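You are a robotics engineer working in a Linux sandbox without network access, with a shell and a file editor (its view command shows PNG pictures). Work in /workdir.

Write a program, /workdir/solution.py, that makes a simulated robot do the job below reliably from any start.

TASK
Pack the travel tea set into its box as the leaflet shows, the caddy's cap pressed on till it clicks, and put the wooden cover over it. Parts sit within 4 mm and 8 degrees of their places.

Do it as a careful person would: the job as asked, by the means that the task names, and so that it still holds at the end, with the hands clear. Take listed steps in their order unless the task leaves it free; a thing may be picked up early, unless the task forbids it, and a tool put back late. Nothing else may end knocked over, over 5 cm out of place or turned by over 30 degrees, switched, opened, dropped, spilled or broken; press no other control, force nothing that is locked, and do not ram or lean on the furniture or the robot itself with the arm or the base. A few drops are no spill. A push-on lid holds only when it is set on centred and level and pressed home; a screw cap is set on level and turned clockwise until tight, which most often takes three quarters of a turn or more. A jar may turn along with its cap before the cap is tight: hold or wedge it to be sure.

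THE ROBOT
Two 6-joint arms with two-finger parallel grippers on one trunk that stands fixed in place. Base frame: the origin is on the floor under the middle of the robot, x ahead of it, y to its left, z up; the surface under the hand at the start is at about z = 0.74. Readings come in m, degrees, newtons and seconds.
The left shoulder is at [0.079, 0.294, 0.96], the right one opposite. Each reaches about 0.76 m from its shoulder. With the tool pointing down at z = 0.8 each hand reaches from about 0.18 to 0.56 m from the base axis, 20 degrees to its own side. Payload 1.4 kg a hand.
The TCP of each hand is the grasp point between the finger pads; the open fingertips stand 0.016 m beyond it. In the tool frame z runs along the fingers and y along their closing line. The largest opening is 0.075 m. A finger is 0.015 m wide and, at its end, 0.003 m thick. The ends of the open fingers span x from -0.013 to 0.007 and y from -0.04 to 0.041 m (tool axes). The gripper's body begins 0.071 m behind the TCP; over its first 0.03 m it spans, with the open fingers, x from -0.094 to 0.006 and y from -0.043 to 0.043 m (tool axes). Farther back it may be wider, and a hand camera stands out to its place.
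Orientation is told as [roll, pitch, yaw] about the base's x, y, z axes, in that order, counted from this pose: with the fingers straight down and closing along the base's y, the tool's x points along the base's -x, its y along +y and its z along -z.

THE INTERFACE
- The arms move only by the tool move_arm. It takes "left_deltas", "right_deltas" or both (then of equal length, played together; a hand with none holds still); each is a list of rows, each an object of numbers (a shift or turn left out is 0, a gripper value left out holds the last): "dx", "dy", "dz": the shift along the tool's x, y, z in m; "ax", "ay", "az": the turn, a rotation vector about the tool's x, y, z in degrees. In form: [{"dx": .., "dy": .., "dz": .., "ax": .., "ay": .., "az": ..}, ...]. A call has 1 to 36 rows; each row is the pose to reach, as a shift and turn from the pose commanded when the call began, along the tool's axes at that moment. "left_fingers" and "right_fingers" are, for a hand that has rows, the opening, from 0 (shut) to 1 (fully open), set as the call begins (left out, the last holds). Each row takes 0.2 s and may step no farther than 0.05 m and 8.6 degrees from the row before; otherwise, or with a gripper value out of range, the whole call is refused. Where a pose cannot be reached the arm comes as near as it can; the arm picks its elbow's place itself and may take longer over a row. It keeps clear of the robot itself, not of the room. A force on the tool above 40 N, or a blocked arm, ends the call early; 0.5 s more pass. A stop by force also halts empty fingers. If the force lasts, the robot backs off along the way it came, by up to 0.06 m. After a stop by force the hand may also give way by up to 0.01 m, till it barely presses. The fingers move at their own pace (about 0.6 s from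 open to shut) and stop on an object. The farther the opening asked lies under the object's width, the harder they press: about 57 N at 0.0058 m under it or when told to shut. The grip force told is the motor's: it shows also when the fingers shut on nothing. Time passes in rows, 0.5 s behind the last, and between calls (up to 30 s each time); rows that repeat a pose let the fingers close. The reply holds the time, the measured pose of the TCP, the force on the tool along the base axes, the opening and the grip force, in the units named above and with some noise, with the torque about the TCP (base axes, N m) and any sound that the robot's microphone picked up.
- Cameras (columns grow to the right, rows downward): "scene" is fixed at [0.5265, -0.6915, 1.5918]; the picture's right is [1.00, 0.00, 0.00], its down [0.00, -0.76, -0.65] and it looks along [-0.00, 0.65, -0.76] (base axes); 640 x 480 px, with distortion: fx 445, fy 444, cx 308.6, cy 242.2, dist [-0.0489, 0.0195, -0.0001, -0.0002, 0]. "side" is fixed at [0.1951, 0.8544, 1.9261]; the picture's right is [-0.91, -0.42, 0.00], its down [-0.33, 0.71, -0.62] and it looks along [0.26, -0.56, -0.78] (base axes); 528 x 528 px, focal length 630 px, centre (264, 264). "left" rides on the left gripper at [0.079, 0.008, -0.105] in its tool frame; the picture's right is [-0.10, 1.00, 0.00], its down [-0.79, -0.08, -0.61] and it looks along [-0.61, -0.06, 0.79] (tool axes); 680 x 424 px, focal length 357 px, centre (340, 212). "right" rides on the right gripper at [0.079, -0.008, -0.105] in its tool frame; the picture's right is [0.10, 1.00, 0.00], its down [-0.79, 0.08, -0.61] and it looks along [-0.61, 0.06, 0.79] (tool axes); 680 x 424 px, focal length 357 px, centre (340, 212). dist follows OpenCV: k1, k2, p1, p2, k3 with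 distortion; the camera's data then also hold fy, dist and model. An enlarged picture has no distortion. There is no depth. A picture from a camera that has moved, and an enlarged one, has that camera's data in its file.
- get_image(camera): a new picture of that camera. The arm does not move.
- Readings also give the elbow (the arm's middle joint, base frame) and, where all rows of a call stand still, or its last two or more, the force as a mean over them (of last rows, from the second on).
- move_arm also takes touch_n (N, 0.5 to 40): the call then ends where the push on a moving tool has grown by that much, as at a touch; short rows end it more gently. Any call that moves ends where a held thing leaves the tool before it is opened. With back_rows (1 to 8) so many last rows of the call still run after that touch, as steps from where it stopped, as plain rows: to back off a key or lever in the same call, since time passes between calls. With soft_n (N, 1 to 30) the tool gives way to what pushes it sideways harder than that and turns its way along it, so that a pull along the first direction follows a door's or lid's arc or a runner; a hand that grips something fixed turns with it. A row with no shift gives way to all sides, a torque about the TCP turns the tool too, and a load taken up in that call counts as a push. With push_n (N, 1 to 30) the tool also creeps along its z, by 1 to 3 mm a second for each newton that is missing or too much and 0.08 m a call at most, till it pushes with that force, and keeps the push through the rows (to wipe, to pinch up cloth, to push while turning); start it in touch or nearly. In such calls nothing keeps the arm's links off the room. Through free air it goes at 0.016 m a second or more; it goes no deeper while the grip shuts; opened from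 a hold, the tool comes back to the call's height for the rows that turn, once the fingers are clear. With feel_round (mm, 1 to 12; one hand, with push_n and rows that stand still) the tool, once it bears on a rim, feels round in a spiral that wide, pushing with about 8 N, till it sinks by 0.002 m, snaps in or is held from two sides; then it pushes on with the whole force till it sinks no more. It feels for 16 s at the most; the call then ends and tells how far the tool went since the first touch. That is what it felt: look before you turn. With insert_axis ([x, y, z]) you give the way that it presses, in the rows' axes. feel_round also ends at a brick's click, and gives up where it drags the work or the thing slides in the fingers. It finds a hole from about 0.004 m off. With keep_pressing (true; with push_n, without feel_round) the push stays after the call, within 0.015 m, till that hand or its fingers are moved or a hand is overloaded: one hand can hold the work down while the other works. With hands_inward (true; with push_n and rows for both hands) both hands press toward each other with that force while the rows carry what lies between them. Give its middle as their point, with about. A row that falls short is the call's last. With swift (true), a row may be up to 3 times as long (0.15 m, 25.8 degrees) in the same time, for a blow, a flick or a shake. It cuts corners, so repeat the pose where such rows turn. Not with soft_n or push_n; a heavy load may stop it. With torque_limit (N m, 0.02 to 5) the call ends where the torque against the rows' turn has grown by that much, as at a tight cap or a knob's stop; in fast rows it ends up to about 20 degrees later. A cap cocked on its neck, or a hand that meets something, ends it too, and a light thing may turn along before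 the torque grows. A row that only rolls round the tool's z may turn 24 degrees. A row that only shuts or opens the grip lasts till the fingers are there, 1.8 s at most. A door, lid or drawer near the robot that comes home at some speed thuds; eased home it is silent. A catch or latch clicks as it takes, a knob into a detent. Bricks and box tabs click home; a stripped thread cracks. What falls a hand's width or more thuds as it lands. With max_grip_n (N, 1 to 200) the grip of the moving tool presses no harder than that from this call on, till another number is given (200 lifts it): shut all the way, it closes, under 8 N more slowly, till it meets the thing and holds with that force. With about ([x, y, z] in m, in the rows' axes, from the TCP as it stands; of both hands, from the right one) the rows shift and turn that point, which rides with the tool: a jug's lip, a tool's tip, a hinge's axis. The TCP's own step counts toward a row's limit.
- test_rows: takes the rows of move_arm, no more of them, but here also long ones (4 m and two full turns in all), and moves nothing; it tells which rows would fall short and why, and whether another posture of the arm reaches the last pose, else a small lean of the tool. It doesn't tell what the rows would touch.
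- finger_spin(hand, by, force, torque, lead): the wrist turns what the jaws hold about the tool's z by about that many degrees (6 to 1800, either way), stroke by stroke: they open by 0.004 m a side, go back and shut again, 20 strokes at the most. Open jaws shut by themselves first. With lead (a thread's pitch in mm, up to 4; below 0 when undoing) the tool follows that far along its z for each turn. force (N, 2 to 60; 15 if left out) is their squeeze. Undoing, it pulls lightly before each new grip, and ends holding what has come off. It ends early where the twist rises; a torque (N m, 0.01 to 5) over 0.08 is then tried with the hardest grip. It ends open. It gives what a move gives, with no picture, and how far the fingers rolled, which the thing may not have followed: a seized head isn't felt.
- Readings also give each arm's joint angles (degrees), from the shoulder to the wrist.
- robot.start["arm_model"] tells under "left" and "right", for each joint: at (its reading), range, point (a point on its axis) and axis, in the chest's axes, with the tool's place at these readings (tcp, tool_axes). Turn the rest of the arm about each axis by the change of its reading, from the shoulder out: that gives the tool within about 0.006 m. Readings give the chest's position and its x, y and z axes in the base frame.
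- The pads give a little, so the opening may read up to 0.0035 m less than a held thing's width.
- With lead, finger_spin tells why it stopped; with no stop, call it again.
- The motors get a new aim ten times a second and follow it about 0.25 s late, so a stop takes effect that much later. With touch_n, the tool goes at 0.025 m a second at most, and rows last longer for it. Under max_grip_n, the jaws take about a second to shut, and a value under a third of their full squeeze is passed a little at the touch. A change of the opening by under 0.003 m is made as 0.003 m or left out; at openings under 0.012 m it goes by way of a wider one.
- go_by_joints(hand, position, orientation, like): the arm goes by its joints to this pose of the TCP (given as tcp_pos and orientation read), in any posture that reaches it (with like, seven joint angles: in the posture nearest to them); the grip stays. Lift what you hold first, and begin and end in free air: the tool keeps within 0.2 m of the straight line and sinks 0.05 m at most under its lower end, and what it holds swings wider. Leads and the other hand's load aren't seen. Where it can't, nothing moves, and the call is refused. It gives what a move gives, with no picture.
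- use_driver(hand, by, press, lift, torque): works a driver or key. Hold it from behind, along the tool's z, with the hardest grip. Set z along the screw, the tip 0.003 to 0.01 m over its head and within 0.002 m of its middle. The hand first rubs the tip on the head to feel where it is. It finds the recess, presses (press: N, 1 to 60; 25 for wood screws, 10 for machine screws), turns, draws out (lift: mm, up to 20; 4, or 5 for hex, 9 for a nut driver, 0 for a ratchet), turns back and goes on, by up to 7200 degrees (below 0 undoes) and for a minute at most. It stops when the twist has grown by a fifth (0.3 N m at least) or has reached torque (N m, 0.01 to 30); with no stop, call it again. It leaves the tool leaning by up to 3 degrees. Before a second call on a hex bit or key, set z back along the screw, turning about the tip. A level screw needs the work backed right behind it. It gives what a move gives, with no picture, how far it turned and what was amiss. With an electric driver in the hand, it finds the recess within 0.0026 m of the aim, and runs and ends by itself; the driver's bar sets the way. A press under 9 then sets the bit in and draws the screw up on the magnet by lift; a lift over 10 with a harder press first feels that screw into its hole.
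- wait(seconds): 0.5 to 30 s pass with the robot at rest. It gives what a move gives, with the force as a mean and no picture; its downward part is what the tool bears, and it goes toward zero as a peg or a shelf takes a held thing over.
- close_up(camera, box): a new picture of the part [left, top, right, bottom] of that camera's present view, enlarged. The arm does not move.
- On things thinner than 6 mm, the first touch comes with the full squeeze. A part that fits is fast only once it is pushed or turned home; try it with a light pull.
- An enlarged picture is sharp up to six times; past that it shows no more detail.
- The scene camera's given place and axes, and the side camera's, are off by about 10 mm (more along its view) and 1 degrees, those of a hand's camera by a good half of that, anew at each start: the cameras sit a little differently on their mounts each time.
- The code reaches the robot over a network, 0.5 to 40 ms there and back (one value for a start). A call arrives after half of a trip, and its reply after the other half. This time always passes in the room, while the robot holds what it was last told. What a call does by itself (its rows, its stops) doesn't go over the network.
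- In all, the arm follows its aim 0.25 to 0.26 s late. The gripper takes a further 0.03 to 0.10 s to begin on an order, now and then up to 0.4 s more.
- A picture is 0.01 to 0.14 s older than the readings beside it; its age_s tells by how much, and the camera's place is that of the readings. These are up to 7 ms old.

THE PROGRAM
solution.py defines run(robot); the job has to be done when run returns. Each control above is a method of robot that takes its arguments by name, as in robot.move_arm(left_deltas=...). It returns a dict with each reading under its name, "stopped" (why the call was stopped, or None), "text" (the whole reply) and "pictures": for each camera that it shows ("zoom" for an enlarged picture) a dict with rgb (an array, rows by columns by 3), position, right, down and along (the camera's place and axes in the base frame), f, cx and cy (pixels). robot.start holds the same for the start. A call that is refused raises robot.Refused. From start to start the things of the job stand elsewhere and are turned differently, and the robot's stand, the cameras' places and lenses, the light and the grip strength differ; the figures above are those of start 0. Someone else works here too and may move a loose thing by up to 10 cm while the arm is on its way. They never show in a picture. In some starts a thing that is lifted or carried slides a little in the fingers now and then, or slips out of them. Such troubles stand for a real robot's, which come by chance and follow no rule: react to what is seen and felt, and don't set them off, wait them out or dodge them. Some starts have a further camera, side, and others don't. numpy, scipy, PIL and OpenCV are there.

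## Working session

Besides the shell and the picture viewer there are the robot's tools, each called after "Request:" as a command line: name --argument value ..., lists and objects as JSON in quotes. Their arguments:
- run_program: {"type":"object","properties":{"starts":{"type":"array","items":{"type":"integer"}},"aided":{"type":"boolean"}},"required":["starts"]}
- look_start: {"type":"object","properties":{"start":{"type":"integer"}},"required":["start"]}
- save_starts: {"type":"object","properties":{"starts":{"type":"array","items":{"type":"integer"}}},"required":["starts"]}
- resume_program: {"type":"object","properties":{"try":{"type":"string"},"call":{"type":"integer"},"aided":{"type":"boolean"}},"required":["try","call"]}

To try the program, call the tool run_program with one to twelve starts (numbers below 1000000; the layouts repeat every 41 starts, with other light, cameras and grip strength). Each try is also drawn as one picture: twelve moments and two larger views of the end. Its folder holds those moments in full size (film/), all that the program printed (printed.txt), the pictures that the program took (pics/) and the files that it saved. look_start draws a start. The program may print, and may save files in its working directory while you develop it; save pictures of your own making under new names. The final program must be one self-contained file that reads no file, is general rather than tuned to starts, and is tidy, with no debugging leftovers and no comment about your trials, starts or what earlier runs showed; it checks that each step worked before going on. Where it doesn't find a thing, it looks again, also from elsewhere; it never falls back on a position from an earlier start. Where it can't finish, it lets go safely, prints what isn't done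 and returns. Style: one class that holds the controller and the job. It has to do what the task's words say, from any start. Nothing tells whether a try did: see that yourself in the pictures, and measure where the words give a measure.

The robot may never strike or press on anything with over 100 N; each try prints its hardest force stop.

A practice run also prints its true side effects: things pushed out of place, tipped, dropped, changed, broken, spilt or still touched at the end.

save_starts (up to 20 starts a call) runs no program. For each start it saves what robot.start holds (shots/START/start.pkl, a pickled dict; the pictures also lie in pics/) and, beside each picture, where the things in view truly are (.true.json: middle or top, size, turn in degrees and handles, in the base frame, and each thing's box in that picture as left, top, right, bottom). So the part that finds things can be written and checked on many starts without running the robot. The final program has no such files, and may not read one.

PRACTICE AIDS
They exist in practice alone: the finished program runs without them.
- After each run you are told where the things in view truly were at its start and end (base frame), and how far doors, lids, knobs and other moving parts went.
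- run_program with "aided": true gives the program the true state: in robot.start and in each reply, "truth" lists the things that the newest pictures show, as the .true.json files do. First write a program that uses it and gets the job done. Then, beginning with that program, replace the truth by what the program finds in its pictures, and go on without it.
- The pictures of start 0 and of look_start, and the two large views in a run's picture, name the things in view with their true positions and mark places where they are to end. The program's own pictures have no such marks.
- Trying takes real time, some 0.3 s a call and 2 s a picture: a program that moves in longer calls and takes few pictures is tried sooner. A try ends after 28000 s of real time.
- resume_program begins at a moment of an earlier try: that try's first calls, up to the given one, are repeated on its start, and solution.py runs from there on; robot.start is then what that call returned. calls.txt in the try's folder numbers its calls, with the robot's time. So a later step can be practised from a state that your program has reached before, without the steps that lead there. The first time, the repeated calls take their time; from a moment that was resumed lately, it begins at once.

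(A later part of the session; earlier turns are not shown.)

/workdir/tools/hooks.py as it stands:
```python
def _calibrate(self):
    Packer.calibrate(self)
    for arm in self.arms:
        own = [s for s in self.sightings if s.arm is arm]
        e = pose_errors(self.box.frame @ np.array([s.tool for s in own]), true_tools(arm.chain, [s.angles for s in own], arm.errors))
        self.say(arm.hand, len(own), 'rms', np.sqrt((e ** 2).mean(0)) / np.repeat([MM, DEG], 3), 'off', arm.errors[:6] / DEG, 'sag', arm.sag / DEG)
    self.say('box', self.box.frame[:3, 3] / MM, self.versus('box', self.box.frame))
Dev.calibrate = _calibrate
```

```bash
cd /workdir; wc -l src/* tools/*; cat tools/build.sh; cat src/f_job.py
```

```text
    89 src/a_geom.py
   107 src/b_shapebits.py
   136 src/c_models.py
   223 src/d_vision.py
    76 src/e_kin.py
   585 src/f_job.py
    22 tools/armfit.py
    34 tools/armfit2.py
    63 tools/boxfit.py
    10 tools/build.sh
    55 tools/devtail.py
    29 tools/dv.py
    23 tools/finger.py
    53 tools/finger2.py
    59 tools/fitshapes.py
     8 tools/hooks.py
    35 tools/kin.py
    41 tools/lab.py
    17 tools/lib.py
    15 tools/mont.py
    26 tools/p1.py
    38 tools/p2.py
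    28 tools/plantest.py
    50 tools/shapes_p.py
    57 tools/vis.py
  1879 total
#!/bin/bash
cd /workdir
cat src/[a-g]_*.py > solution.py
if [ "$1" != clean ]; then python - "$@" <<'P'
import sys
s=open('tools/devtail.py').read().replace('#HOOKS',open('tools/hooks.py').read()+''.join(open(f).read() for f in sys.argv[1:]))
open('solution.py','a').write(s)
P
fi
python -m py_compile solution.py && wc -l solution.py


# --------------------------------------------------------------------- job

TABLE, TRAY, ABOVE_PARTS = 0.74, 0.744, 0.822
SIGHT = unit(np.array([-0.45, 0, 0.89]))

# For each joint: how far it trails its command, and the smallest step worth asking of it.
FRICTION = np.array([0.17, 0.66, 0.36, 0.33, 0.27, 0.25]) * DEG
LEAST_STEP = np.array([0.04, 0.08, 0.08, 0.08, 0.2, 0.2]) * DEG
BACKLASH = np.array([0.13, 0, 0, 0, 0.04, 0.12]) * DEG

# How each part is held: height and width where the pads meet it, how far that spot
# lies behind the fingertips, the opening before, all in mm, and the squeeze in N.
GRASPS = {kind: Record(height=height * MM, width=width * MM, bite=bite * MM, opening=opening * MM, force=force)
          for kind, (height, width, bite, opening, force) in dict(
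              bowl=(49, 64, 13, 75, 25), lid=(25, 18, 8, 40, 25), jug=(61, 56, 14, 75, 25), cup=(31, 50, 9, 68, 20),
              caddy=(39, 46, 13, 64, 30), cap=(11, 46, 6, 62, 40), tongs=(15, 16, 6, 36, 20)).items()}

# Where each part sits on its base, the height at which it enters and the play there, in mm.
SEATS = {pair: Record(frame=pose(np.r_[spot, height] * MM), depth=(entry - height) * MM, play=play * MM)
         for pair, (spot, height, entry, play) in {
             ("bowl", "box"): (HOLES["bowl"][0], SLAB_TOP, FOAM_TOP, 3),
             ("lid", "bowl"): ((0, 0), 44, 50, 2),
             ("jug", "box"): (HOLES["jug"][0], SLAB_TOP, FOAM_TOP, 2.5),
             ("cup", "box"): (HOLES["cup"][0], SLAB_TOP, FOAM_TOP, 3),
             ("cup", "cup"): ((0, 0), 7, 32, 3),
             ("caddy", "box"): (HOLES["caddy"][0], SLAB_TOP, FOAM_TOP, 1.2),
             ("cap", "caddy"): ((0, 0), 49.4, 59.5, 1.2),
             ("tongs", "box"): (CRADLE, FOAM_TOP, CRADLE_TOP, 1.8)}.items()}

LEAFLET = [("bowl", "box"), ("lid", "bowl"), ("jug", "box"), ("cup", "box"), *[("cup", "cup")] * 3,
           ("caddy", "box"), ("cap", "caddy"), ("tongs", "box")]
RELEASE = 12 * MM
KEYED = ("jug", "tongs", "cover")
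GOOD_FIT = dict(box=0.7, cover=0.6, bowl=0.5, lid=0.55, jug=0.5, cup=0.45, caddy=0.55, cap=0.55, tongs=0.6)


class Trouble(Exception):
    """A step didn't work out."""


class Thing:
    """What is known of one object; base is what it has been packed on."""

    def __init__(self, kind, frame):
        self.kind, self.frame, self.shape, self.base = kind, frame, SHAPES[kind], None


class Packer:
    """Drives the two arms and packs the box."""

    def __init__(self, robot):
        self.robot = robot
        self.arms = [self.make_arm("left", 1), self.make_arm("right", -1)]
        self.box = Thing("box", upright((0.49, -0.05, TABLE)))
        self.things = []
        self.sightings = []
        self.reply = robot.start
        self.note()

    # ---- the arms

    def make_arm(self, hand, side):
        chain = read_arm(self.robot.start, hand)
        mount = inverse(chain.tool) @ camera_of(self.robot.start["pictures"][hand])
        return Record(hand=hand, side=side, chain=chain, told_mount=mount, mount=mount, errors=np.zeros(12),
                      angles=chain.zero, command=chain.zero, slack=np.zeros(6), sag=np.zeros(6), load=None, grip=None)

    def note(self):
        for arm in self.arms:
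            angles, position, orientation, arm.width = (
                self.reply[f"{arm.hand}_{name}"] for name in ("joint angles", "tcp_pos", "orientation", "width"))
            told = pose(position, Rotation.from_euler("xyz", orientation, degrees=True).as_matrix() * [-1, 1, -1])
            self.track(arm, np.array(angles)[JOINTS] * DEG, 0.03 * DEG, told, 0.04 * DEG)

    def track(self, arm, angles, angle_noise, told, turn_noise):
        """Blends joint readings and a told pose, and works out where the tool really is."""
        frames, effects = forward(arm.chain, angles)
        weights = 1 / np.repeat([0.12 * MM, turn_noise], 3)
        slopes, misses = effects[0] * weights[:, None], pose_errors(told[None], frames)[0] * weights
        angles = angles + np.linalg.solve(slopes.T @ slopes + np.eye(6) / angle_noise ** 2, slopes.T @ misses)
        arm.slack = np.clip(arm.slack + angles - arm.angles, -BACKLASH, BACKLASH)
        arm.angles = angles
        arm.tool = true_tools(arm.chain, angles - arm.slack, arm.errors)[0]
        if arm.load:
            arm.load.frame = arm.tool @ arm.grip

    def solve(self, arm, tools, margin=1.5 * DEG):
        """Joint angles that really bring the tool to these poses, and the distance left to each."""
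        offsets, flange = arm.errors[:6], nudged(np.eye(4), arm.errors[6:])
        limits = arm.chain.limits + [margin, -margin] + offsets[:, None]
        angles, left = backward(arm.chain, np.array(tools) @ inverse(flange), limits, arm.angles + offsets)
        return angles - offsets, left

    def send(self, arm, commands, opening=None, **options):
        """Commands rows of joint angles."""
        rows = [arm.command]
        for command in np.clip(commands, *(arm.chain.limits + np.array([0.3, -0.3]) * DEG).T):
            step = difference(*forward(arm.chain, [rows[-1], command])[0])
            pieces = 1 + int(max(np.linalg.norm(step[:3]) / 0.04, np.linalg.norm(step[3:]) / (7 * DEG)))
            rows += list(np.linspace(rows[-1], command, pieces + 1)[1:])
        if opening is not None:
            options[f"{arm.hand}_fingers"] = float(np.clip(opening / OPENING, 0, 1))
        for first in range(0, len(rows) - 1, 36):
            start, *aims = forward(arm.chain, rows[first:first + 37])[0]
            steps = [difference(start, aim) / np.repeat([1, DEG], 3) for aim in aims]
            deltas = [dict(zip(("dx", "dy", "dz", "ax", "ay", "az"), map(float, step))) for step in steps]
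            self.reply = self.robot.move_arm(**{f"{arm.hand}_deltas": deltas}, **options)
            self.note()
            arm.command = rows[first + len(aims)]
            if self.reply["stopped"]:
                arm.command = arm.angles
                raise Trouble(f"the {arm.hand} arm stopped: {self.reply['stopped']}")

    def drive(self, arm, path, opening=None, touching=False):
        """Takes the joints along a path, leading each by its friction and backlash."""
        before, last, slack = arm.angles, arm.angles - arm.slack, arm.slack
        trailing = np.clip(arm.command - arm.angles - arm.sag, -FRICTION - 0.1 * DEG, FRICTION + 0.1 * DEG)
        lead, heading, commands = np.zeros(6), np.zeros(6), []
        for angles in path:
            way = np.sign(angles - last) * (np.abs(angles - last) > np.where(heading, 0.02 * DEG, LEAST_STEP))
            lead = np.where(way, way * np.maximum(FRICTION, way * trailing * (len(path) < 9)), lead)
            last, heading = np.where(way, angles, last), np.where(way, way, heading)
            slack = np.where(way, way * BACKLASH, slack)
            commands.append(last + slack + arm.sag + lead)
        self.send(arm, commands + commands[-1:], opening)
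        surprise = arm.command - arm.angles - arm.sag - lead
        if touching:
            return
        if np.abs(surprise).max() > 3.5 * DEG:
            arm.command = arm.angles
            raise Trouble(f"the {arm.hand} arm fell short")
        usual = np.clip(surprise, -0.4 * DEG, 0.4 * DEG)
        arm.sag = arm.sag + surprise - usual + 0.3 * usual * (heading != 0)

    def move(self, arm, *goals, pace=0.012, touching=False):
        """Moves the tool along straight lines through the goals."""
        path, left = self.solve(arm, glide(arm.tool, goals, pace))
        if left[-1] > 3 * MM or left.max() > 15 * MM:
            raise Trouble(f"the {arm.hand} arm can't reach there")
        self.drive(arm, path, touching=touching)

    def lower(self, arm, depth, touching=False):
        self.move(arm, shifted(arm.tool, -depth * UP), pace=0.005, touching=touching)

    def lift(self, arm, height):
        self.move(arm, shifted(arm.tool, height * UP))

    def set_fingers(self, arm, opening, force=200):
        self.send(arm, [arm.command], opening, max_grip_n=force)

    def clearance(self, arm, tools, width, skip=(), load=None):
        """How far hand and load keep from the table and the things, at each of the tool poses."""
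        fingers = finger_points(width)
        if load:
            fingers = np.vstack([fingers, carry(arm.grip, load.shape.edges[::4, :3])])
        tools = np.array(tools)
        points = np.vstack([fingers, BULK]) @ tools[:, :3, :3].transpose(0, 2, 1) + tools[:, None, :3, 3]
        gaps = points[..., 2] - np.r_[np.full(len(fingers), TRAY - 15 * MM), np.full(len(BULK), TRAY + 12 * MM)]
        for shape, frame in self.bodies(arm.load, *skip):
            gaps = np.minimum(gaps, shape.body(carry(inverse(frame), points)))
        return gaps.min(1)

    def bodies(self, *skip):
        return [(thing.shape, thing.frame) for thing in self.things if thing not in skip]

    def travel(self, arm, goal, opening=None):
        self.take_turn(arm)
        self.drive(arm, self.route(arm, goal, max(arm.width, opening or 0)), opening)

    def route(self, arm, goal, width):
        """A path that goes up, across and down, no higher than is needed to clear everything."""
        if self.solve(arm, [goal])[1][0] > 3 * MM:
            raise Trouble(f"the {arm.hand} arm can't reach there")
        ends = [arm.tool, goal]
        room = min(0.018, *self.clearance(arm, ends, width, load=arm.load) - 2 * MM)
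        for level in min(end[2, 3] for end in ends) + np.arange(0, 0.25, 0.012):
            corners = [shifted(end, max(0, level - end[2, 3]) * UP) for end in ends]
            across = true_tools(arm.chain, self.solve(arm, glide(corners[0], corners[1:], 0.015))[0], arm.errors)
            if self.clearance(arm, across, width, load=arm.load).min() > max(room, 0.018 if level < 0.95 else 0):
                way = [corner for corner, end in zip(corners, ends) if corner[2, 3] > end[2, 3] + MM]
                return self.solve(arm, glide(arm.tool, [*way, goal], 0.028))[0]
        raise Trouble(f"the {arm.hand} arm finds no free way")

    def park(self, arm):
        aside = tool_pose((0.29, arm.side * 0.45, 0.96), 10 * DEG, arm.side * 25 * DEG)
        self.drive(arm, self.route(arm, aside, arm.width))

    def take_turn(self, arm):
        """Gets the other arm out of this one's way."""
        other = self.other(arm)
        if other.tool[0, 3] > 0.33 or other.side * other.tool[1, 3] < 0.4:
            self.park(other)

    def other(self, arm):
        return self.arms[arm is self.arms[0]]

    def nearer(self, point):
        return self.arms[int(point[1] < 0)]

    def bearing(self, arm, point):
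        x, y, _ = point - arm.chain.points[0]
        return np.arctan2(y, x)

    # ---- looking

    def look(self, arm, zoom=None):
        """A view from the hand's camera; zoom is a point to enlarge."""
        if zoom is None:
            picture = self.robot.get_image(camera=arm.hand)["pictures"][arm.hand]
        else:
            whole = make_view(self.robot.start["pictures"][arm.hand], arm.tool @ arm.mount)
            half = whole.centre / 3
            middle = np.clip(project(whole, zoom), half, 5 * half)
            window = [float(value) for value in (*(middle - half), *(middle + half))]
            picture = self.robot.close_up(camera=arm.hand, box=window)["pictures"]["zoom"]
        self.track(arm, arm.angles, 0.3 * DEG, camera_of(picture) @ inverse(arm.told_mount), 0.02 * DEG)
        view = make_view(picture, arm.tool @ arm.mount)
        hide_hand(view, arm.tool, arm.width)
        return view

    def look_at(self, arm, point, distance, tilt=0, swing=0, roll=0):
        """Looks at a point, with the fingers shut, from as steeply above as the arm can; in degrees."""
        heading = self.bearing(arm, point) + swing * DEG
        tools = [tool_pose((0, 0, 0), angle * DEG, heading, roll * DEG) for angle in range(tilt, 56, 4)]
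        tools = [shifted(tool, point - carry(tool, arm.told_mount[:3, 3] + distance * SIGHT)) for tool in tools]
        tools = [shifted(tool, max(0, ABOVE_PARTS + 0.03 - tool[2, 3]) * UP) for tool in tools]
        usable = (self.solve(arm, tools, 6 * DEG)[1] < MM) & (self.clearance(arm, tools, OPENING) > 0.02)
        if not usable.any():
            raise Trouble(f"the {arm.hand} hand finds no place to look from")
        self.travel(arm, tools[usable.argmax()], 0.0)
        return self.look(arm)

    def measure(self, view, thing, sigma, frame=None, reaches=(14, 9, 6, 4, 3, 2.5)):
        """The thing's pose in the view, if it is near where it is expected."""
        frame = thing.frame if frame is None else frame
        return fit([view], thing.shape, frame, sigma, self.bodies(thing), reaches)

    # ---- calibration

    def calibrate(self):
        for arm in self.arms:
            arm.mount, quality = fit_mount(self.robot.start["pictures"][arm.hand], arm.told_mount, arm.width)
            self.park(arm)
            if quality < 0.7:
                picture = self.robot.get_image(camera=arm.hand)["pictures"][arm.hand]
                arm.mount, quality = fit_mount(picture, arm.told_mount, arm.width)
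            if quality < 0.6:
                raise Trouble(f"the {arm.hand} camera doesn't make out its fingers")
        self.persist(self.calibrate_arms, 3)
        self.things.append(self.box)

    def calibrate_arms(self):
        self.sightings = []
        for arm in self.arms:
            self.add_sighting(arm, self.seek_box(arm))
            for distance, tilt, swing, roll in ((0.32, 20, -40, 0), (0.3, 34, -15, 0), (0.3, 34, 20, 0),
                                                (0.33, 0, 40, 0), (0.31, 20, 0, -40), (0.31, 20, 0, 40)):
                view = self.look_at(arm, self.box.frame[:3, 3], distance, tilt, swing, roll)
                match = self.spot_box(view, self.box.frame, 0.05)
                if match:
                    self.add_sighting(arm, match)
            if sum(sighting.arm is arm for sighting in self.sightings) < 5:
                raise Trouble(f"the {arm.hand} camera got too few views of the box")

    def seek_box(self, arm):
< truncated lines 305-337 >
...p.array([sighting.tool for sighting in own])
                    rows.append(pose_errors(seen, true_tools(each.chain, [s.angles for s in own], errors)) / noise)
            return np.concatenate([row.ravel() for row in rows])
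        values = np.r_[self.arms[0].errors, self.arms[1].errors, self.box.frame[:2, 3], yaw_of(self.box.frame)]
        result = least_squares(misses, values, x_scale=0.01)
        if np.abs(result.fun).max() > 5:
            self.box.frame = levelled(match.frame, TABLE)
            raise Trouble("the views of the box don't agree")
        self.box.frame = box_at(result.x)
        for each, errors in zip(self.arms, result.x[:24].reshape(2, 12)):
            each.errors = errors
            each.tool = true_tools(each.chain, each.angles - each.slack, errors)[0]

    # ---- finding the parts

    def missing(self):
        """The kinds of parts of which fewer are known than the leaflet shows."""
        kinds = [kind for kind, _ in LEAFLET]
        return [kind for kind in dict.fromkeys(kinds)
                if sum(thing.kind == kind for thing in self.things) < kinds.count(kind)]

    def survey(self, spots, distance=0.36):
        """Looks round each spot in turn until all parts are known."""
        for spot in spots:
            if self.missing():
                arm = self.nearer(spot - self.box.frame[:3, 3])
                self.find_parts(arm, self.look_at(arm, spot + (0.015, 0, 0.02), distance), spot)

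    def find_parts(self, arm, view, spot):
        finds = []
        for kind in self.missing():
            yaws = np.arange(-24, 25, 6) * DEG if kind == "tongs" else (0,)
            for place in search(view, SHAPES[kind], upright(spot), 0.16, yaws, 2.5, self.bodies(), 8 if kind == "cup" else 3):
                match = fit([view], SHAPES[kind], place, spread(8, 2, 0.5, 8), self.bodies())
                if match.quality > 0.6 * GOOD_FIT[kind] and match.seen > 0.4:
                    finds.append((match.quality * match.count, Thing(kind, levelled(match.frame, spot[2]))))
        for _, thing in sorted(finds, key=lambda find: -find[0]):
            if thing.kind in self.missing() and not any(overlap(thing, other) for other in self.things):
                close = self.look(arm, zoom=carry(thing.frame, thing.shape.height / 2 * UP))
                match = self.measure(close, thing, spread(4, 2, 0.5, 4))
                if match.quality > GOOD_FIT[thing.kind] and match.seen > 0.4:
                    thing.frame = levelled(match.frame, spot[2])
                    self.things.append(thing)

    def find_cover(self):
        arm = self.nearer(self.box.frame[:3, 3])
        for shift, swing in (((0.22, 0, 0), 0), ((0.22, 0, 0), -25 * arm.side), ((0.25, 0.1, 0), 0), ((0.25, -0.1, 0), 0)):
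            guess = shifted(self.box.frame, shift)
            view = self.look_at(arm, guess[:3, 3] + 0.06 * UP, 0.42, 12, swing)
            places = search(view, SHAPES["cover"], guess, 0.12, np.arange(-18, 19, 6) * DEG, 3.0, self.bodies(), 5)
            match = best_fit([view], SHAPES["cover"], places, spread(15, 3, 0.6, 8), self.bodies())
            if match.quality > GOOD_FIT["cover"] and match.seen > 0.5:
                self.cover = Thing("cover", levelled(match.frame, TABLE))
                self.things.append(self.cover)
                return
        raise Trouble("the cover is nowhere to be seen")

    def refresh(self, view):
        """Follows the loose things in view, and forgets those that are gone."""
        for thing in [thing for thing in self.things if thing.kind in GRASPS and not thing.base]:
            match = self.measure(view, thing, spread(4, 2, 1, 4))
            if match.seen > 0.7 and match.quality < 0.45 * GOOD_FIT[thing.kind]:
                self.lose(thing)

    def lose(self, thing):
        self.things.remove(thing)
        self.spots.insert(0, np.r_[thing.frame[:2, 3], TRAY])
        raise Trouble(f"the {thing.kind} isn't where it was")

    def read_spout(self, arm, jug):
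        """Turns the jug's frame to where its spout points."""
        middle = carry(jug.frame, 0.05 * UP)
        for swing in (0, 30, -30):
            self.look_at(arm, middle, 0.26, 0, swing)
            view = self.look(arm, zoom=middle)
            match = self.measure(view, jug, spread(4, 2, 1, 0.01), reaches=(30, 20, 14, 9, 6, 4, 3, 2.5))
            if match.quality < GOOD_FIT["jug"]:
                self.lose(jug)
            yaw, score = spout_yaw(view, match.frame, self.bodies(jug))
            if score > 7:
                jug.frame = jug.frame @ upright((0, 0, 0), yaw)
                return
        raise Trouble("the jug's spout can't be made out")

    # ---- planning

    def merits(self, arm, tools, width, skip):
        """Rates tool poses by room, reach and comfort; those below zero won't do."""
        tools = np.array(tools)
        outward = unit((tools[:, :3, 3] - arm.chain.points[0]) * [1, 1, 0])
        angles, left = self.solve(arm, tools, 5 * DEG)
        stretch = self.solve(arm, [shifted(tool, 0.07 * UP + 0.015 * way) for tool, way in zip(tools, outward)], 5 * DEG)[1]
        room = np.minimum(*(self.clearance(arm, tools + height * pose(UP, 0), width, skip) for height in (0, 0.02)))
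        merit = 50 + np.minimum(room, 0.014) / MM - stretch / MM - 0.03 * np.abs(angles[:, 5]) / DEG
        return np.where((left < MM) & (room > 2 * MM), merit, -100)

    def plan(self, thing, base):
        """The arm, and the tool's pose in the thing's frame, that suit both ends of the move."""
        grasp, seat = GRASPS[thing.kind], base.frame @ SEATS[thing.kind, base.kind].frame
        turns = dict(jug=[*range(-135, -40, 10), *range(45, 140, 10)], tongs=[-90, 90]).get(thing.kind, range(-180, 180, 12))
        tilts = np.arange(14, 63, 4)
        pad = np.array([0.35 * MM, 0, 14.4 * MM]) - grasp.bite * np.array([0.36, 0, 0.93])
        holds = [tool_pose(grasp.height * UP, tilt * DEG, turn_ * DEG) @ pose(-pad) for tilt in tilts for turn_ in turns]
        options = []
        for arm in self.arms:
            if max(np.linalg.norm(end[:2, 3] - arm.chain.points[0, :2]) for end in (thing.frame, seat)) < 0.72:
                taking = self.merits(arm, thing.frame @ holds, grasp.opening, [thing]).reshape(len(tilts), -1)
                setting = self.merits(arm, seat @ holds, grasp.width + RELEASE, [thing, base]).reshape(len(tilts), -1)
                if thing.kind not in KEYED:
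                    setting = setting.max(1, keepdims=True)
                merit = np.where(np.minimum(taking, setting) > 0, taking + setting - 0.15 * tilts[:, None], 0)
                options.append((merit.max(), arm, holds[merit.argmax()]))
        merit, arm, hold = max(options, key=lambda option: option[0], default=(0, None, None))
        if merit <= 0:
            raise Trouble(f"no hand can take the {thing.kind} to its place")
        return arm, hold

    def seat_yaw(self, arm, base):
        """How the load is to be turned on its base: as the leaflet shows, or as suits the arm."""
        thing = arm.load
        seat = base.frame @ SEATS[thing.kind, base.kind].frame
        yaws = np.array([0] if thing.kind in KEYED else range(-180, 180, 6)) * DEG
        tools = [seat @ upright((0, 0, 0), yaw) @ inverse(arm.grip) for yaw in yaws]
        merits = self.merits(arm, tools, arm.width + RELEASE, [base])
        if merits.max() < 0:
            raise Trouble(f"the {thing.kind} can't be set down as it is held")
        return yaws[merits.argmax()]

    # ---- picking and placing

    def pick(self, arm, thing, hold):
        grasp = GRASPS[thing.kind]
        clear = thing.shape.height - grasp.height + grasp.bite + 0.01
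        high = max(clear + 0.015, ABOVE_PARTS + grasp.bite - thing.frame[2, 3] - grasp.height)
        self.travel(arm, shifted(thing.frame @ hold, high * UP), grasp.opening)
        view = self.look(arm)
        self.refresh(view)
        self.follow(view, thing)
        self.move(arm, shifted(thing.frame @ hold, clear * UP))
        for _ in range(3):
            self.follow(self.look(arm), thing)
            goal = thing.frame @ hold
            self.move(arm, shifted(goal, clear * UP), goal, pace=0.007)
            if np.linalg.norm(arm.tool[:3, 3] - goal[:3, 3]) < 3 * MM:
                break
            self.lift(arm, clear)
        else:
            raise Trouble(f"the fingers don't get round the {thing.kind}")
        self.set_fingers(arm, 0, grasp.force)
        if not -7 * MM < arm.width - grasp.width < 4 * MM:
            self.set_fingers(arm, grasp.opening)
            raise Trouble(f"the {thing.kind} isn't gripped")
        arm.load, arm.grip, thing.base = thing, inverse(arm.tool) @ thing.frame, None
        arm.grip = shifted(arm.grip, [0, -carry(arm.grip, grasp.height * UP)[1], 0])
        self.lift(arm, 0.02)
        self.see_load(arm, self.look(arm))

    def follow(self, view, thing):
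        match = self.measure(view, thing, spread(4, 2.5, 1.5, 4 if thing.kind == "tongs" else 0.01))
        if match.quality < GOOD_FIT[thing.kind]:
            self.lose(thing)
        thing.frame = match.frame if lean_of(match.frame) > 4 * DEG else levelled(match.frame, match.frame[2, 3])

    def see_load(self, arm, view):
        """Measures how the load sits in the fingers, where it may have slid."""
        thing = arm.load
        if arm.width < GRASPS[thing.kind].width - 9 * MM:
            arm.load = None
            self.lose(thing)
        sigma, others = spread(3, 3, 3, 3 if thing.kind == "tongs" else 0.01), self.bodies(thing)
        match = self.measure(view, thing, sigma)
        if match.quality < GOOD_FIT[thing.kind] + 0.1:
            slid = [shifted(nudged(arm.tool, np.array([0, 0, 0, 0, angle * DEG, 0])) @ arm.grip, -drop * MM * UP)
                    for angle in (-12, 0, 12) for drop in (0, 5, 10)]
            match = best_fit([view], thing.shape, slid, sigma, others)
        if match.quality < GOOD_FIT[thing.kind]:
            raise Trouble(f"the {thing.kind} can't be made out in the fingers")
        thing.frame, arm.grip = match.frame, inverse(arm.tool) @ match.frame

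    def see_base(self, view, base):
        """Where the base is in this view, and the correction that the box shows for the view."""
        match = self.measure(view, self.box, spread(3, 2, 0.5, 0.7))
        if match.quality < GOOD_FIT["box"]:
            self.box_moved = True
            raise Trouble("the box isn't where it was")
        correction = match.frame @ inverse(self.box.frame)
        if base is not self.box:
            match = self.measure(view, base, spread(1, 0.7, 0.7, 0.01), correction @ base.frame, (6, 4, 3, 2.5))
        return match.frame if match.quality > GOOD_FIT[base.kind] else correction @ base.frame, correction

    def place(self, arm, base):
        thing = arm.load
        seat = SEATS[thing.kind, base.kind]
        spot = seat.frame @ upright((0, 0, 0), self.seat_yaw(arm, base))
        self.travel(arm, shifted(base.frame @ spot, (seat.depth + 0.022) * UP) @ inverse(arm.grip))
        for _ in range(12):
            view = self.look(arm)
            self.see_load(arm, view)
            target = self.see_base(view, base)[0] @ spot
            miss = difference(target, thing.frame)
            gap = miss[2] - seat.depth
            straight = np.linalg.norm(miss[3:5]) < 2 * DEG and (thing.kind not in KEYED or abs(miss[5]) < 0.6 * DEG)
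            if straight and np.linalg.norm(miss[:2]) < 0.55 * seat.play and gap < 5 * MM:
                if self.insert(arm, seat, gap):
                    return
                continue
            hover = shifted(target, (seat.depth + 2.5 * MM) * UP)
            goal = shifted(arm.tool, hover[:3, 3] - thing.frame[:3, 3]) if straight else hover @ inverse(arm.grip)
            raised = [shifted(arm.tool, (0.012 - gap) * UP)] * bool(gap < 0.008)
            self.move(arm, *raised, shifted(goal, 0.012 * UP), goal, pace=0.006)
        raise Trouble(f"the {thing.kind} doesn't go into its place")

    def insert(self, arm, seat, gap):
        """Lowers the load onto its seat; backs off if it lands on the edge instead."""
        entry = arm.tool[2, 3] - gap
        self.lower(arm, gap + min(6 * MM, seat.depth + MM), touching=True)
        if entry - arm.tool[2, 3] < 3 * MM:
            self.lift(arm, 0.01)
            return False
        nesting = arm.load.kind == "cup" and seat.depth > 0.02
        rest = arm.tool[2, 3] - (entry - seat.depth) - (6 * MM if nesting else -MM)
        if rest > 1.5 * MM:
            self.lower(arm, rest, touching=True)
        return True

    def release(self, arm):
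        self.set_fingers(arm, GRASPS[arm.load.kind].width + RELEASE)
        arm.load = None
        self.lift(arm, 0.04)

    def inspect(self, arm, thing, base):
        """Checks that a part sits in its place."""
        view = self.look(arm)
        frame, correction = self.see_base(view, base)
        seat = frame @ SEATS[thing.kind, base.kind].frame
        guesses = [upright(seat[:3, 3], yaw_of(thing.frame)), thing.frame]
        sigma = spread(3, 3, 3, 3 if thing.kind == "tongs" else 0.01)
        match = best_fit([view], thing.shape, guesses, sigma, self.bodies(thing))
        if match.quality < GOOD_FIT[thing.kind]:
            self.lose(thing)
        thing.frame = inverse(correction) @ match.frame
        miss = carry(inverse(seat), match.frame[:3, 3])
        if np.linalg.norm(miss[:2]) > 3.3 * MM or abs(miss[2]) > 2.5 * MM or lean_of(thing.frame) > 5 * DEG:
            raise Trouble(f"the {thing.kind} doesn't sit in its place")
        thing.base = base

    # ---- the job

    def pack(self, kind, base):
        self.survey(self.spots)
        loose = [thing for thing in self.things if thing.kind == kind and not thing.base]
        if not loose:
            raise Trouble(f"no {kind} is to be seen")
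        thing = min(loose, key=lambda thing: np.linalg.norm(thing.frame[:2, 3] - base.frame[:2, 3]))
        if kind == "jug":
            self.read_spout(self.nearer(thing.frame[:3, 3] - self.box.frame[:3, 3]), thing)
        arm, hold = self.plan(thing, base)
        self.pick(arm, thing, hold)
        self.place(arm, base)
        self.release(arm)
        self.inspect(arm, thing, base)
        return thing

    def persist(self, step, tries, remedy=None):
        for left in reversed(range(tries)):
            try:
                return step()
            except Trouble as trouble:
                if not left:
                    raise
                print(f"Trying again, as {trouble}.")
                if remedy:
                    remedy()

    def run(self):
        self.calibrate()
        self.find_cover()
        beside = np.r_[self.box.frame[:2, 3], TRAY]
        self.spots = [beside + shift for shift in ((0, -0.3, 0), (0, 0.3, 0))]
        packed = dict(box=self.box)
        for kind, base in LEAFLET:
            packed[kind] = self.pack(kind, packed[base])


def run(robot):
    Packer(robot).run()
```

```bash
cd /workdir; cat src/a_geom.py src/b_shapebits.py src/c_models.py
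```

```text
"""Packs the travel tea set into its box and puts the cover over it.

The hand cameras do the measuring: edge models of the fingers, the box and the
parts are fitted to their pictures.  Views of the box calibrate the arms; each
part is then picked and set down under the eye of the hand that carries it.
Poses are 4 x 4 matrices in the base frame, in metres.
"""
from types import SimpleNamespace as Record

import cv2
import numpy as np
from scipy.optimize import least_squares
from scipy.spatial.transform import Rotation

MM = 0.001
DEG = np.pi / 180
UP = np.array([0.0, 0.0, 1.0])


# ---------------------------------------------------------------- geometry

def turn(vector):
    return Rotation.from_rotvec(vector).as_matrix()


def turn_vector(matrix):
    return Rotation.from_matrix(matrix).as_rotvec()


def pose(position=(0, 0, 0), rotation=np.eye(3)):
    result = np.eye(4)
    result[:3, :3], result[:3, 3] = rotation, position
    return result


def upright(position, yaw=0.0):
    return pose(position, turn(yaw * UP))


def inverse(frame):
    return pose(-frame[:3, 3] @ frame[:3, :3], frame[:3, :3].T)


def carry(frame, points):
    return np.asarray(points) @ frame[:3, :3].T + frame[:3, 3]


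def shifted(frame, shift):
    return pose(frame[:3, 3] + shift, frame[:3, :3])


def nudged(frame, step):
    """The frame after a shift and a turn along its own axes."""
    return frame @ pose(step[:3], turn(step[3:]))


def difference(frame, other):
    """The step that nudges frame onto other."""
    between = inverse(frame) @ other
    return np.r_[between[:3, 3], turn_vector(between[:3, :3])]


def yaw_of(frame):
    return np.arctan2(frame[1, 0] - frame[0, 1], frame[0, 0] + frame[1, 1])


def levelled(frame, height):
    return upright((*frame[:2, 3], height), yaw_of(frame))


def lean_of(frame):
    return np.arccos(np.clip(frame[2, 2], -1, 1))


def unit(vectors):
    return vectors / np.maximum(np.linalg.norm(vectors, axis=-1, keepdims=True), 1e-12)


def spread(shift, height, lean, yaw):
    """Standard deviations of a pose, from millimetres and degrees."""
    return np.array([shift * MM, shift * MM, height * MM, lean * DEG, lean * DEG, yaw * DEG])


def tool_pose(position, tilt, heading, roll=0.0):
    """Fingers tilted from straight down toward the heading, then rolled."""
    facing = turn(heading * UP) @ turn([0, -tilt, 0]) @ np.diag([-1.0, 1.0, -1.0])
    return pose(position, facing @ turn(roll * UP))


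# ------------------------------------------------------------------ shapes
# Shapes are written in millimetres, with the origin in the middle of the foot.
# A paint tells how brightness, greenness and yellowness change into a material.

GREEN, RED, GOLD, CLAY = (0, 1, 0), (0, -1, 0), (0, 0, 1), (-0.6, -0.55, -0.55)
FOAM, WOOD, BAMBOO, DARK = (0.35, 0.5, 0.8), (-0.45, -0.3, -0.85), (0, -0.6, 0.8), (-1, 0, 0)
ANY = (0, 0, 0)
OUTLINE, RIDGE, GROOVE = range(3)


def circle(radius, centre=(0, 0), count=56):
    """Points round a level circle and the outward direction at each."""
    angles = (np.arange(count) + 0.5) * 2 * np.pi / count
    outward = np.c_[np.cos(angles), np.sin(angles), np.zeros(count)]
    return np.r_[centre, 0] + radius * outward, outward


def polyline(corners, spacing):
    """Points along level lines; outward is to the right of the way."""
    points, outward = [], []
    for start, end in zip(np.array(corners[:-1], float), np.array(corners[1:], float)):
        count = max(3, int(np.linalg.norm(end - start) / spacing + 0.37))
        along = unit(end - start)
        points += [[*(start + (end - start) * (k + 0.5) / count), 0] for k in range(count)]
        outward += [[along[1], -along[0], 0]] * count
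    return np.array(points), np.array(outward)


def rectangle(x, y, spacing=6):
    return polyline([(x, -y), (x, y), (-x, y), (-x, -y), (x, -y)], spacing)


def edge(points, first, second, kind, paint):
    """Samples of the edge between two faces with these normals.

    An outline shows where just one face looks at the camera, and its paint is that
    of the body.  Ridges and grooves show with both, and have the first face's paint.
    """
    first, second = np.broadcast_to(first, points.shape), np.broadcast_to(second, points.shape)
    across = unit(second - first * np.sum(first * second, 1, keepdims=True))
    inward = {OUTLINE: -unit(first + second), RIDGE: -across, GROOVE: across}[kind]
    return np.c_[points * MM, unit(np.cross(first, second)), inward, np.tile(paint, (len(points), 1)),
                 first, second, np.full(len(points), kind == OUTLINE)]


def level_edge(path, height, first, second, kind, paint):
    """An edge along a level path; faces are given by their slope: 0 outward, 90 up."""
    points, outward = path
    faces = [np.cos(slope * DEG) * outward + np.sin(slope * DEG) * UP for slope in (first, second)]
    return edge(points + height * UP, *faces, kind, paint)


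def corner_edges(x, y, low, high, kind, paint, count=12):
    """The upright edges of a block."""
    heights = low + (high - low) * (np.arange(count) + 0.5) / count
    return np.vstack([edge(np.c_[np.full(count, i * x), np.full(count, j * y), heights],
                           np.array([i, 0.0, 0]), np.array([0, j, 0.0]), kind, paint)
                      for i in (-1, 1) for j in (-1, 1)])


def cone(start, end, radii, paint, count=14):
    return Record(start=np.array(start) * MM, end=np.array(end) * MM, radii=np.array(radii) * MM,
                  paint=paint, count=count)


def turned_body(profile):
    """Rough distance to a body of revolution with this (height, radius) profile."""
    heights, radii = np.array(profile, float).T * MM

    def distance(points):
        z = points[..., 2]
        side = np.hypot(points[..., 0], points[..., 1]) - np.interp(z, heights, radii)
        return np.maximum(side, np.maximum(heights[0] - z, z - heights[-1]))
    return distance


def block(x, y, low, high, centre=(0, 0)):
    middle, half = np.r_[centre, (low + high) / 2] * MM, np.array([x, y, (high - low) / 2]) * MM
    return lambda points: (np.abs(points - middle) - half).max(-1)


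def union(*bodies):
    return lambda points: np.min([body(points) for body in bodies], 0)


def shape(edges, cones, body, height, radius):
    return Record(edges=np.vstack(edges), cones=cones, body=body, height=height * MM, radius=radius * MM)


def overlap(thing, other):
    """Whether two things would reach into each other."""
    return any(second.shape.body(carry(inverse(second.frame) @ first.frame, first.shape.edges[:, :3])).min() < -2 * MM
               or np.linalg.norm(first.frame[:3, 3] - second.frame[:3, 3]) < 0.02
               for first, second in ((thing, other), (other, thing)))


def vessel(paint, foot, base, rim, lip, more=()):
    """A cup-like shape, white inside, from (height, radius) pairs."""
    wall = -np.degrees(np.arctan2(rim[1] - base[1], rim[0] - base[0]))
    edges = [level_edge(circle(base[1]), base[0], wall, -75, OUTLINE, paint),
             level_edge(circle(rim[1]), rim[0], wall, 80, OUTLINE, paint),
             level_edge(circle(lip[1]), lip[0], 80, 180 + wall, OUTLINE, paint),
             level_edge(circle(lip[1]), lip[0], 80, 180 + wall, RIDGE, paint), *more]
    side = cone((0, 0, base[0]), (0, 0, rim[0]), (base[1], rim[1]), paint)
    return shape(edges, [side], turned_body([(0, foot), base, rim, (lip[0] + 0.01, rim[1])]), lip[0], rim[1])


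SLAB_TOP, FOAM_TOP, CRADLE_TOP = 12, 25.7, 32.7
HOLES = dict(bowl=((40, 78), 26.7), jug=((40, -6), 27.2), caddy=((40, -83), 24.2), cup=((-43, 82), 21.8))
CRADLE = (-46, -36)
BAR_HEIGHT = 113


def box_shape():
    top, slab = rectangle(83.5, 122.5), rectangle(89.7, 128.7, 12)
    edges = [level_edge(top, FOAM_TOP, 90, 0, OUTLINE, FOAM), level_edge(top, FOAM_TOP, 90, 0, RIDGE, ANY),
             level_edge(top, SLAB_TOP, 0, 90, GROOVE, FOAM), level_edge(slab, 0.5, 0, -90, OUTLINE, WOOD)]
    for centre, radius in HOLES.values():
        rim = circle(radius, centre, 44)
        edges += [level_edge(rim, FOAM_TOP, 90, 180, OUTLINE, FOAM), level_edge(rim, FOAM_TOP, 90, 180, RIDGE, ANY),
                  level_edge(rim, SLAB_TOP, 180, 90, GROOVE, FOAM)]
    for end in (-1, 1):
        for x, y, face in ((14.5, 76.5, 0), (10.5, 72.5, 180)):
            wall = np.add(CRADLE, end * np.array([(x, 22), (x, y), (-x, y), (-x, 22)]))
            edges.append(level_edge(polyline(wall, 9), CRADLE_TOP, 90, face, RIDGE, ANY))
    foam = block(83.5, 122.5, 0, FOAM_TOP)

    def holed_foam(points):
        holes = [radius * MM - np.linalg.norm(points[..., :2] - np.array(centre) * MM, axis=-1)
                 for centre, radius in HOLES.values()]
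        return np.max([foam(points), *holes], 0)
    return shape(edges, [], union(holed_foam, block(90, 129, 0, SLAB_TOP)), CRADLE_TOP, 157)


def cover_shape():
    rim = rectangle(89.8, 128.8, 7)
    edges = [level_edge(rim, 86.7, 90, 0, OUTLINE, ANY), level_edge(rim, 86.7, 90, 0, RIDGE, ANY),
             level_edge(rim, 0.2, 0, -90, OUTLINE, WOOD),
             corner_edges(89.7, 128.7, 0, 87, OUTLINE, WOOD), corner_edges(89.7, 128.7, 0, 87, RIDGE, ANY)]
    handle = [cone((0, -32, BAR_HEIGHT), (0, 32, BAR_HEIGHT), (5.8, 5.8), GOLD, 20)]
    handle += [cone((0, y, 88), (0, y, 102), (5.8, 5.8), GOLD, 7) for y in (-45, 45)]
    posts = [block(4, 4, 87, 112, (0, y)) for y in (-45, 45)]
    body = union(block(90, 129, 0, 87), block(4, 42, BAR_HEIGHT - 4, BAR_HEIGHT + 4), *posts)
    return shape(edges, handle, body, 121, 157)


def lid_shape():
    edges = [level_edge(circle(33), 6, 0, -90, OUTLINE, GREEN), level_edge(circle(33), 7.9, 0, 78, OUTLINE, GREEN),
             level_edge(circle(9.4, count=20), 27.3, -10, 85, OUTLINE, ANY)]
    profile = [(0, 27), (5.9, 27), (6, 33), (7.9, 33), (11.5, 18), (13.5, 7.5), (17, 7.5), (28, 9.5)]
    return shape(edges, [cone((0, 0, 17), (0, 0, 27), (7.5, 9.4), ANY, 6)], turned_body(profile), 28, 33)


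def caddy_shape():
    edges = [level_edge(circle(23), 0, 0, -90, OUTLINE, RED), level_edge(circle(23), 49.4, 0, 80, RIDGE, RED),
             level_edge(circle(20.7), 58.5, 0, 70, OUTLINE, ANY), level_edge(circle(18.7), 59.5, 180, 90, OUTLINE, ANY)]
    sides = [cone((0, 0, 0), (0, 0, 49), (23, 23), RED, 20), cone((0, 0, 52), (0, 0, 58), (20.7, 20.7), ANY, 4)]
    return shape(edges, sides, turned_body([(0, 23), (49.4, 23), (50.5, 20.7), (58.5, 20.7), (59.5, 19)]), 60, 23)


def cap_shape():
    edges = [level_edge(circle(23), 0, 0, -90, OUTLINE, GOLD), level_edge(circle(23), 14.5, 0, 45, OUTLINE, GOLD),
             level_edge(circle(21.7), 15.9, 45, 90, OUTLINE, GOLD), level_edge(circle(21.6), 16, 45, 90, RIDGE, ANY)]
    side = cone((0, 0, 0), (0, 0, 14.5), (23, 23), GOLD, 7)
    return shape(edges, [side], turned_body([(0, 23), (14.5, 23), (16, 21.5)]), 16, 23)


def tongs_shape(paint):
    """Two strips that bow out from the joint, which is at the +y end."""
    strip = np.array([(6.4, -70), (8.45, -30), (5.4, 51), (5.1, 70)])
    outside = polyline([*strip, *strip[::-1] * [-1, 1]], 5)
    gap = strip[:3] - [3, 0]
    inside = polyline([*gap, *gap[::-1] * [-1, 1]], 7)
    edges = [level_edge(outside, 0.3, 0, -90, OUTLINE, paint), level_edge(outside, 16, 0, 90, OUTLINE, paint),
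             level_edge(inside, 16, 180, 90, OUTLINE, ANY)]
    heights = np.linspace(2, 14, 6)[:, None] * UP
    for side in (-1, 1):
        across, along = np.array([side, 0.0, 0]), np.array([0, 1.0, 0])
        tip = polyline(np.array([(3.2, -70), (6.6, -70)]) * [side, 1] if side > 0 else [(-6.6, -70), (-3.2, -70)], 1)
        edges += [edge(heights + [side * 6.4, -70, 0], across, -along, OUTLINE, paint),
                  edge(heights + [side * 5.1, 70, 0], across, along, OUTLINE, paint),
                  level_edge(tip, 0.3, 0, -90, OUTLINE, paint), level_edge(tip, 16, 0, 90, RIDGE, ANY)]
    return shape(edges, [], block(5, 69, 1, 15), 16, 70)


def spout_shape():
    """The jug's spout, a wedge that points along +y."""
    tip, keel = np.array([0, 36, 62.0]), np.array([0, 27, 47.0])
    shares = np.linspace(0.05, 0.8, 10)[:, None]
    roots = [np.array([side * 9, 26.5, 61.5]) for side in (-1, 1)]
    cheeks = [unit(np.cross(root - tip, keel - tip)) * side for side, root in zip((-1, 1), roots)]
    edges = [edge(tip + shares * (root - tip), UP, cheek, OUTLINE, CLAY) for root, cheek in zip(roots, cheeks)]
    edges.append(edge(tip + shares * (keel - tip), *cheeks, OUTLINE, CLAY))
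    return shape(edges, [], block(3, 2, 57, 61, (0, 29)), 62, 36)


SHAPES = dict(box=box_shape(), cover=cover_shape(), lid=lid_shape(), caddy=caddy_shape(), cap=cap_shape(),
              tongs=tongs_shape(BAMBOO),
              cup=vessel(GREEN, 14, (4.4, 17.1), (31.2, 25), (32, 23.9)),
              bowl=vessel(GREEN, 18, (4.4, 22.6), (48.9, 32), (50, 30.8)),
              jug=vessel(CLAY, 22, (2.2, 23.8), (60.9, 28), (62, 26.9)))
SPOUT = spout_shape()

# The outline of a finger as its camera sees it: x, distance from the pad's face, z.
FINGER = np.array([(7.1, 20.5, -46), (7, 13.5, -29), (6.6, 7.3, -13.2), (6.3, 2.5, 14.6), (5.5, 0, 14.4),
                   (-4.8, 0, 14.3), (-17.3, 0, 0.3), (-34.8, 1.1, -19.5), (-48.6, 2, -35)]) * MM
FINGER_ROOT = np.array([(-78, 3, -68), (-40, 30, -70), (7, 31, -70), (7, 27, -59)]) * MM
OPENING = 0.075


def both_fingers(points, width):
    return [(points + [0, width / 2, 0]) * [1, side, 1] for side in (-1, 1)]


def finger_shape(width):
    rows = []
    for side, corners in zip((-1, 1), both_fingers(FINGER, width)):
        for k, count in enumerate((7, 7, 12, 2, 3, 4, 8, 6)):
            start, end = corners[k], corners[k + 1]
            points = start + (end - start) * (np.arange(count)[:, None] + 0.5) / count
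            inward = (0, -side, 0) if k < 3 else (0, 0, -1) if k == 3 else (0, side, 0)
            rows.append(np.c_[points, np.tile(np.r_[unit(end - start), inward, DARK], (count, 1))])
    rows = np.vstack(rows)
    to_camera = np.tile([0.6, 0, -0.8], (len(rows), 2))
    return shape([np.c_[rows, to_camera, np.zeros(len(rows))]], [], lambda points: points[..., 0] * 0 + 1, 0, 0)


def finger_points(width):
    rim = np.vstack([FINGER, FINGER_ROOT])
    rim = np.vstack([rim, (rim + np.roll(rim, 1, 0)) / 2])
    pad = np.array([(x, 0, z) for z in range(5, -60, -10) for x in np.linspace(7, 0.9 * z - 16, 4)]) * MM
    return np.vstack(both_fingers(np.vstack([rim, pad]), width))


def bulk_points():
    """Points on the gripper's body, the wrist and the camera, in the tool frame."""
    body = [(x, y, z) for x in (-94, -60, -27, 7) for y in (-43, 0, 43) for z in (-71, -101)]
    wrist = [(x, y, z) for x, y in ((-80, 0), (-8, 0), (-44, -36), (-44, 36)) for z in (-140, -190, -230)]
    camera = (85, 0, -113) + np.vstack([np.eye(3), -np.eye(3), (0.7, 0, 0.7)]) * (20, 28, 20)
    return np.vstack([body, wrist, camera, (20, 0, -115), (45, 0, -110)]) * MM


BULK = bulk_points()
```

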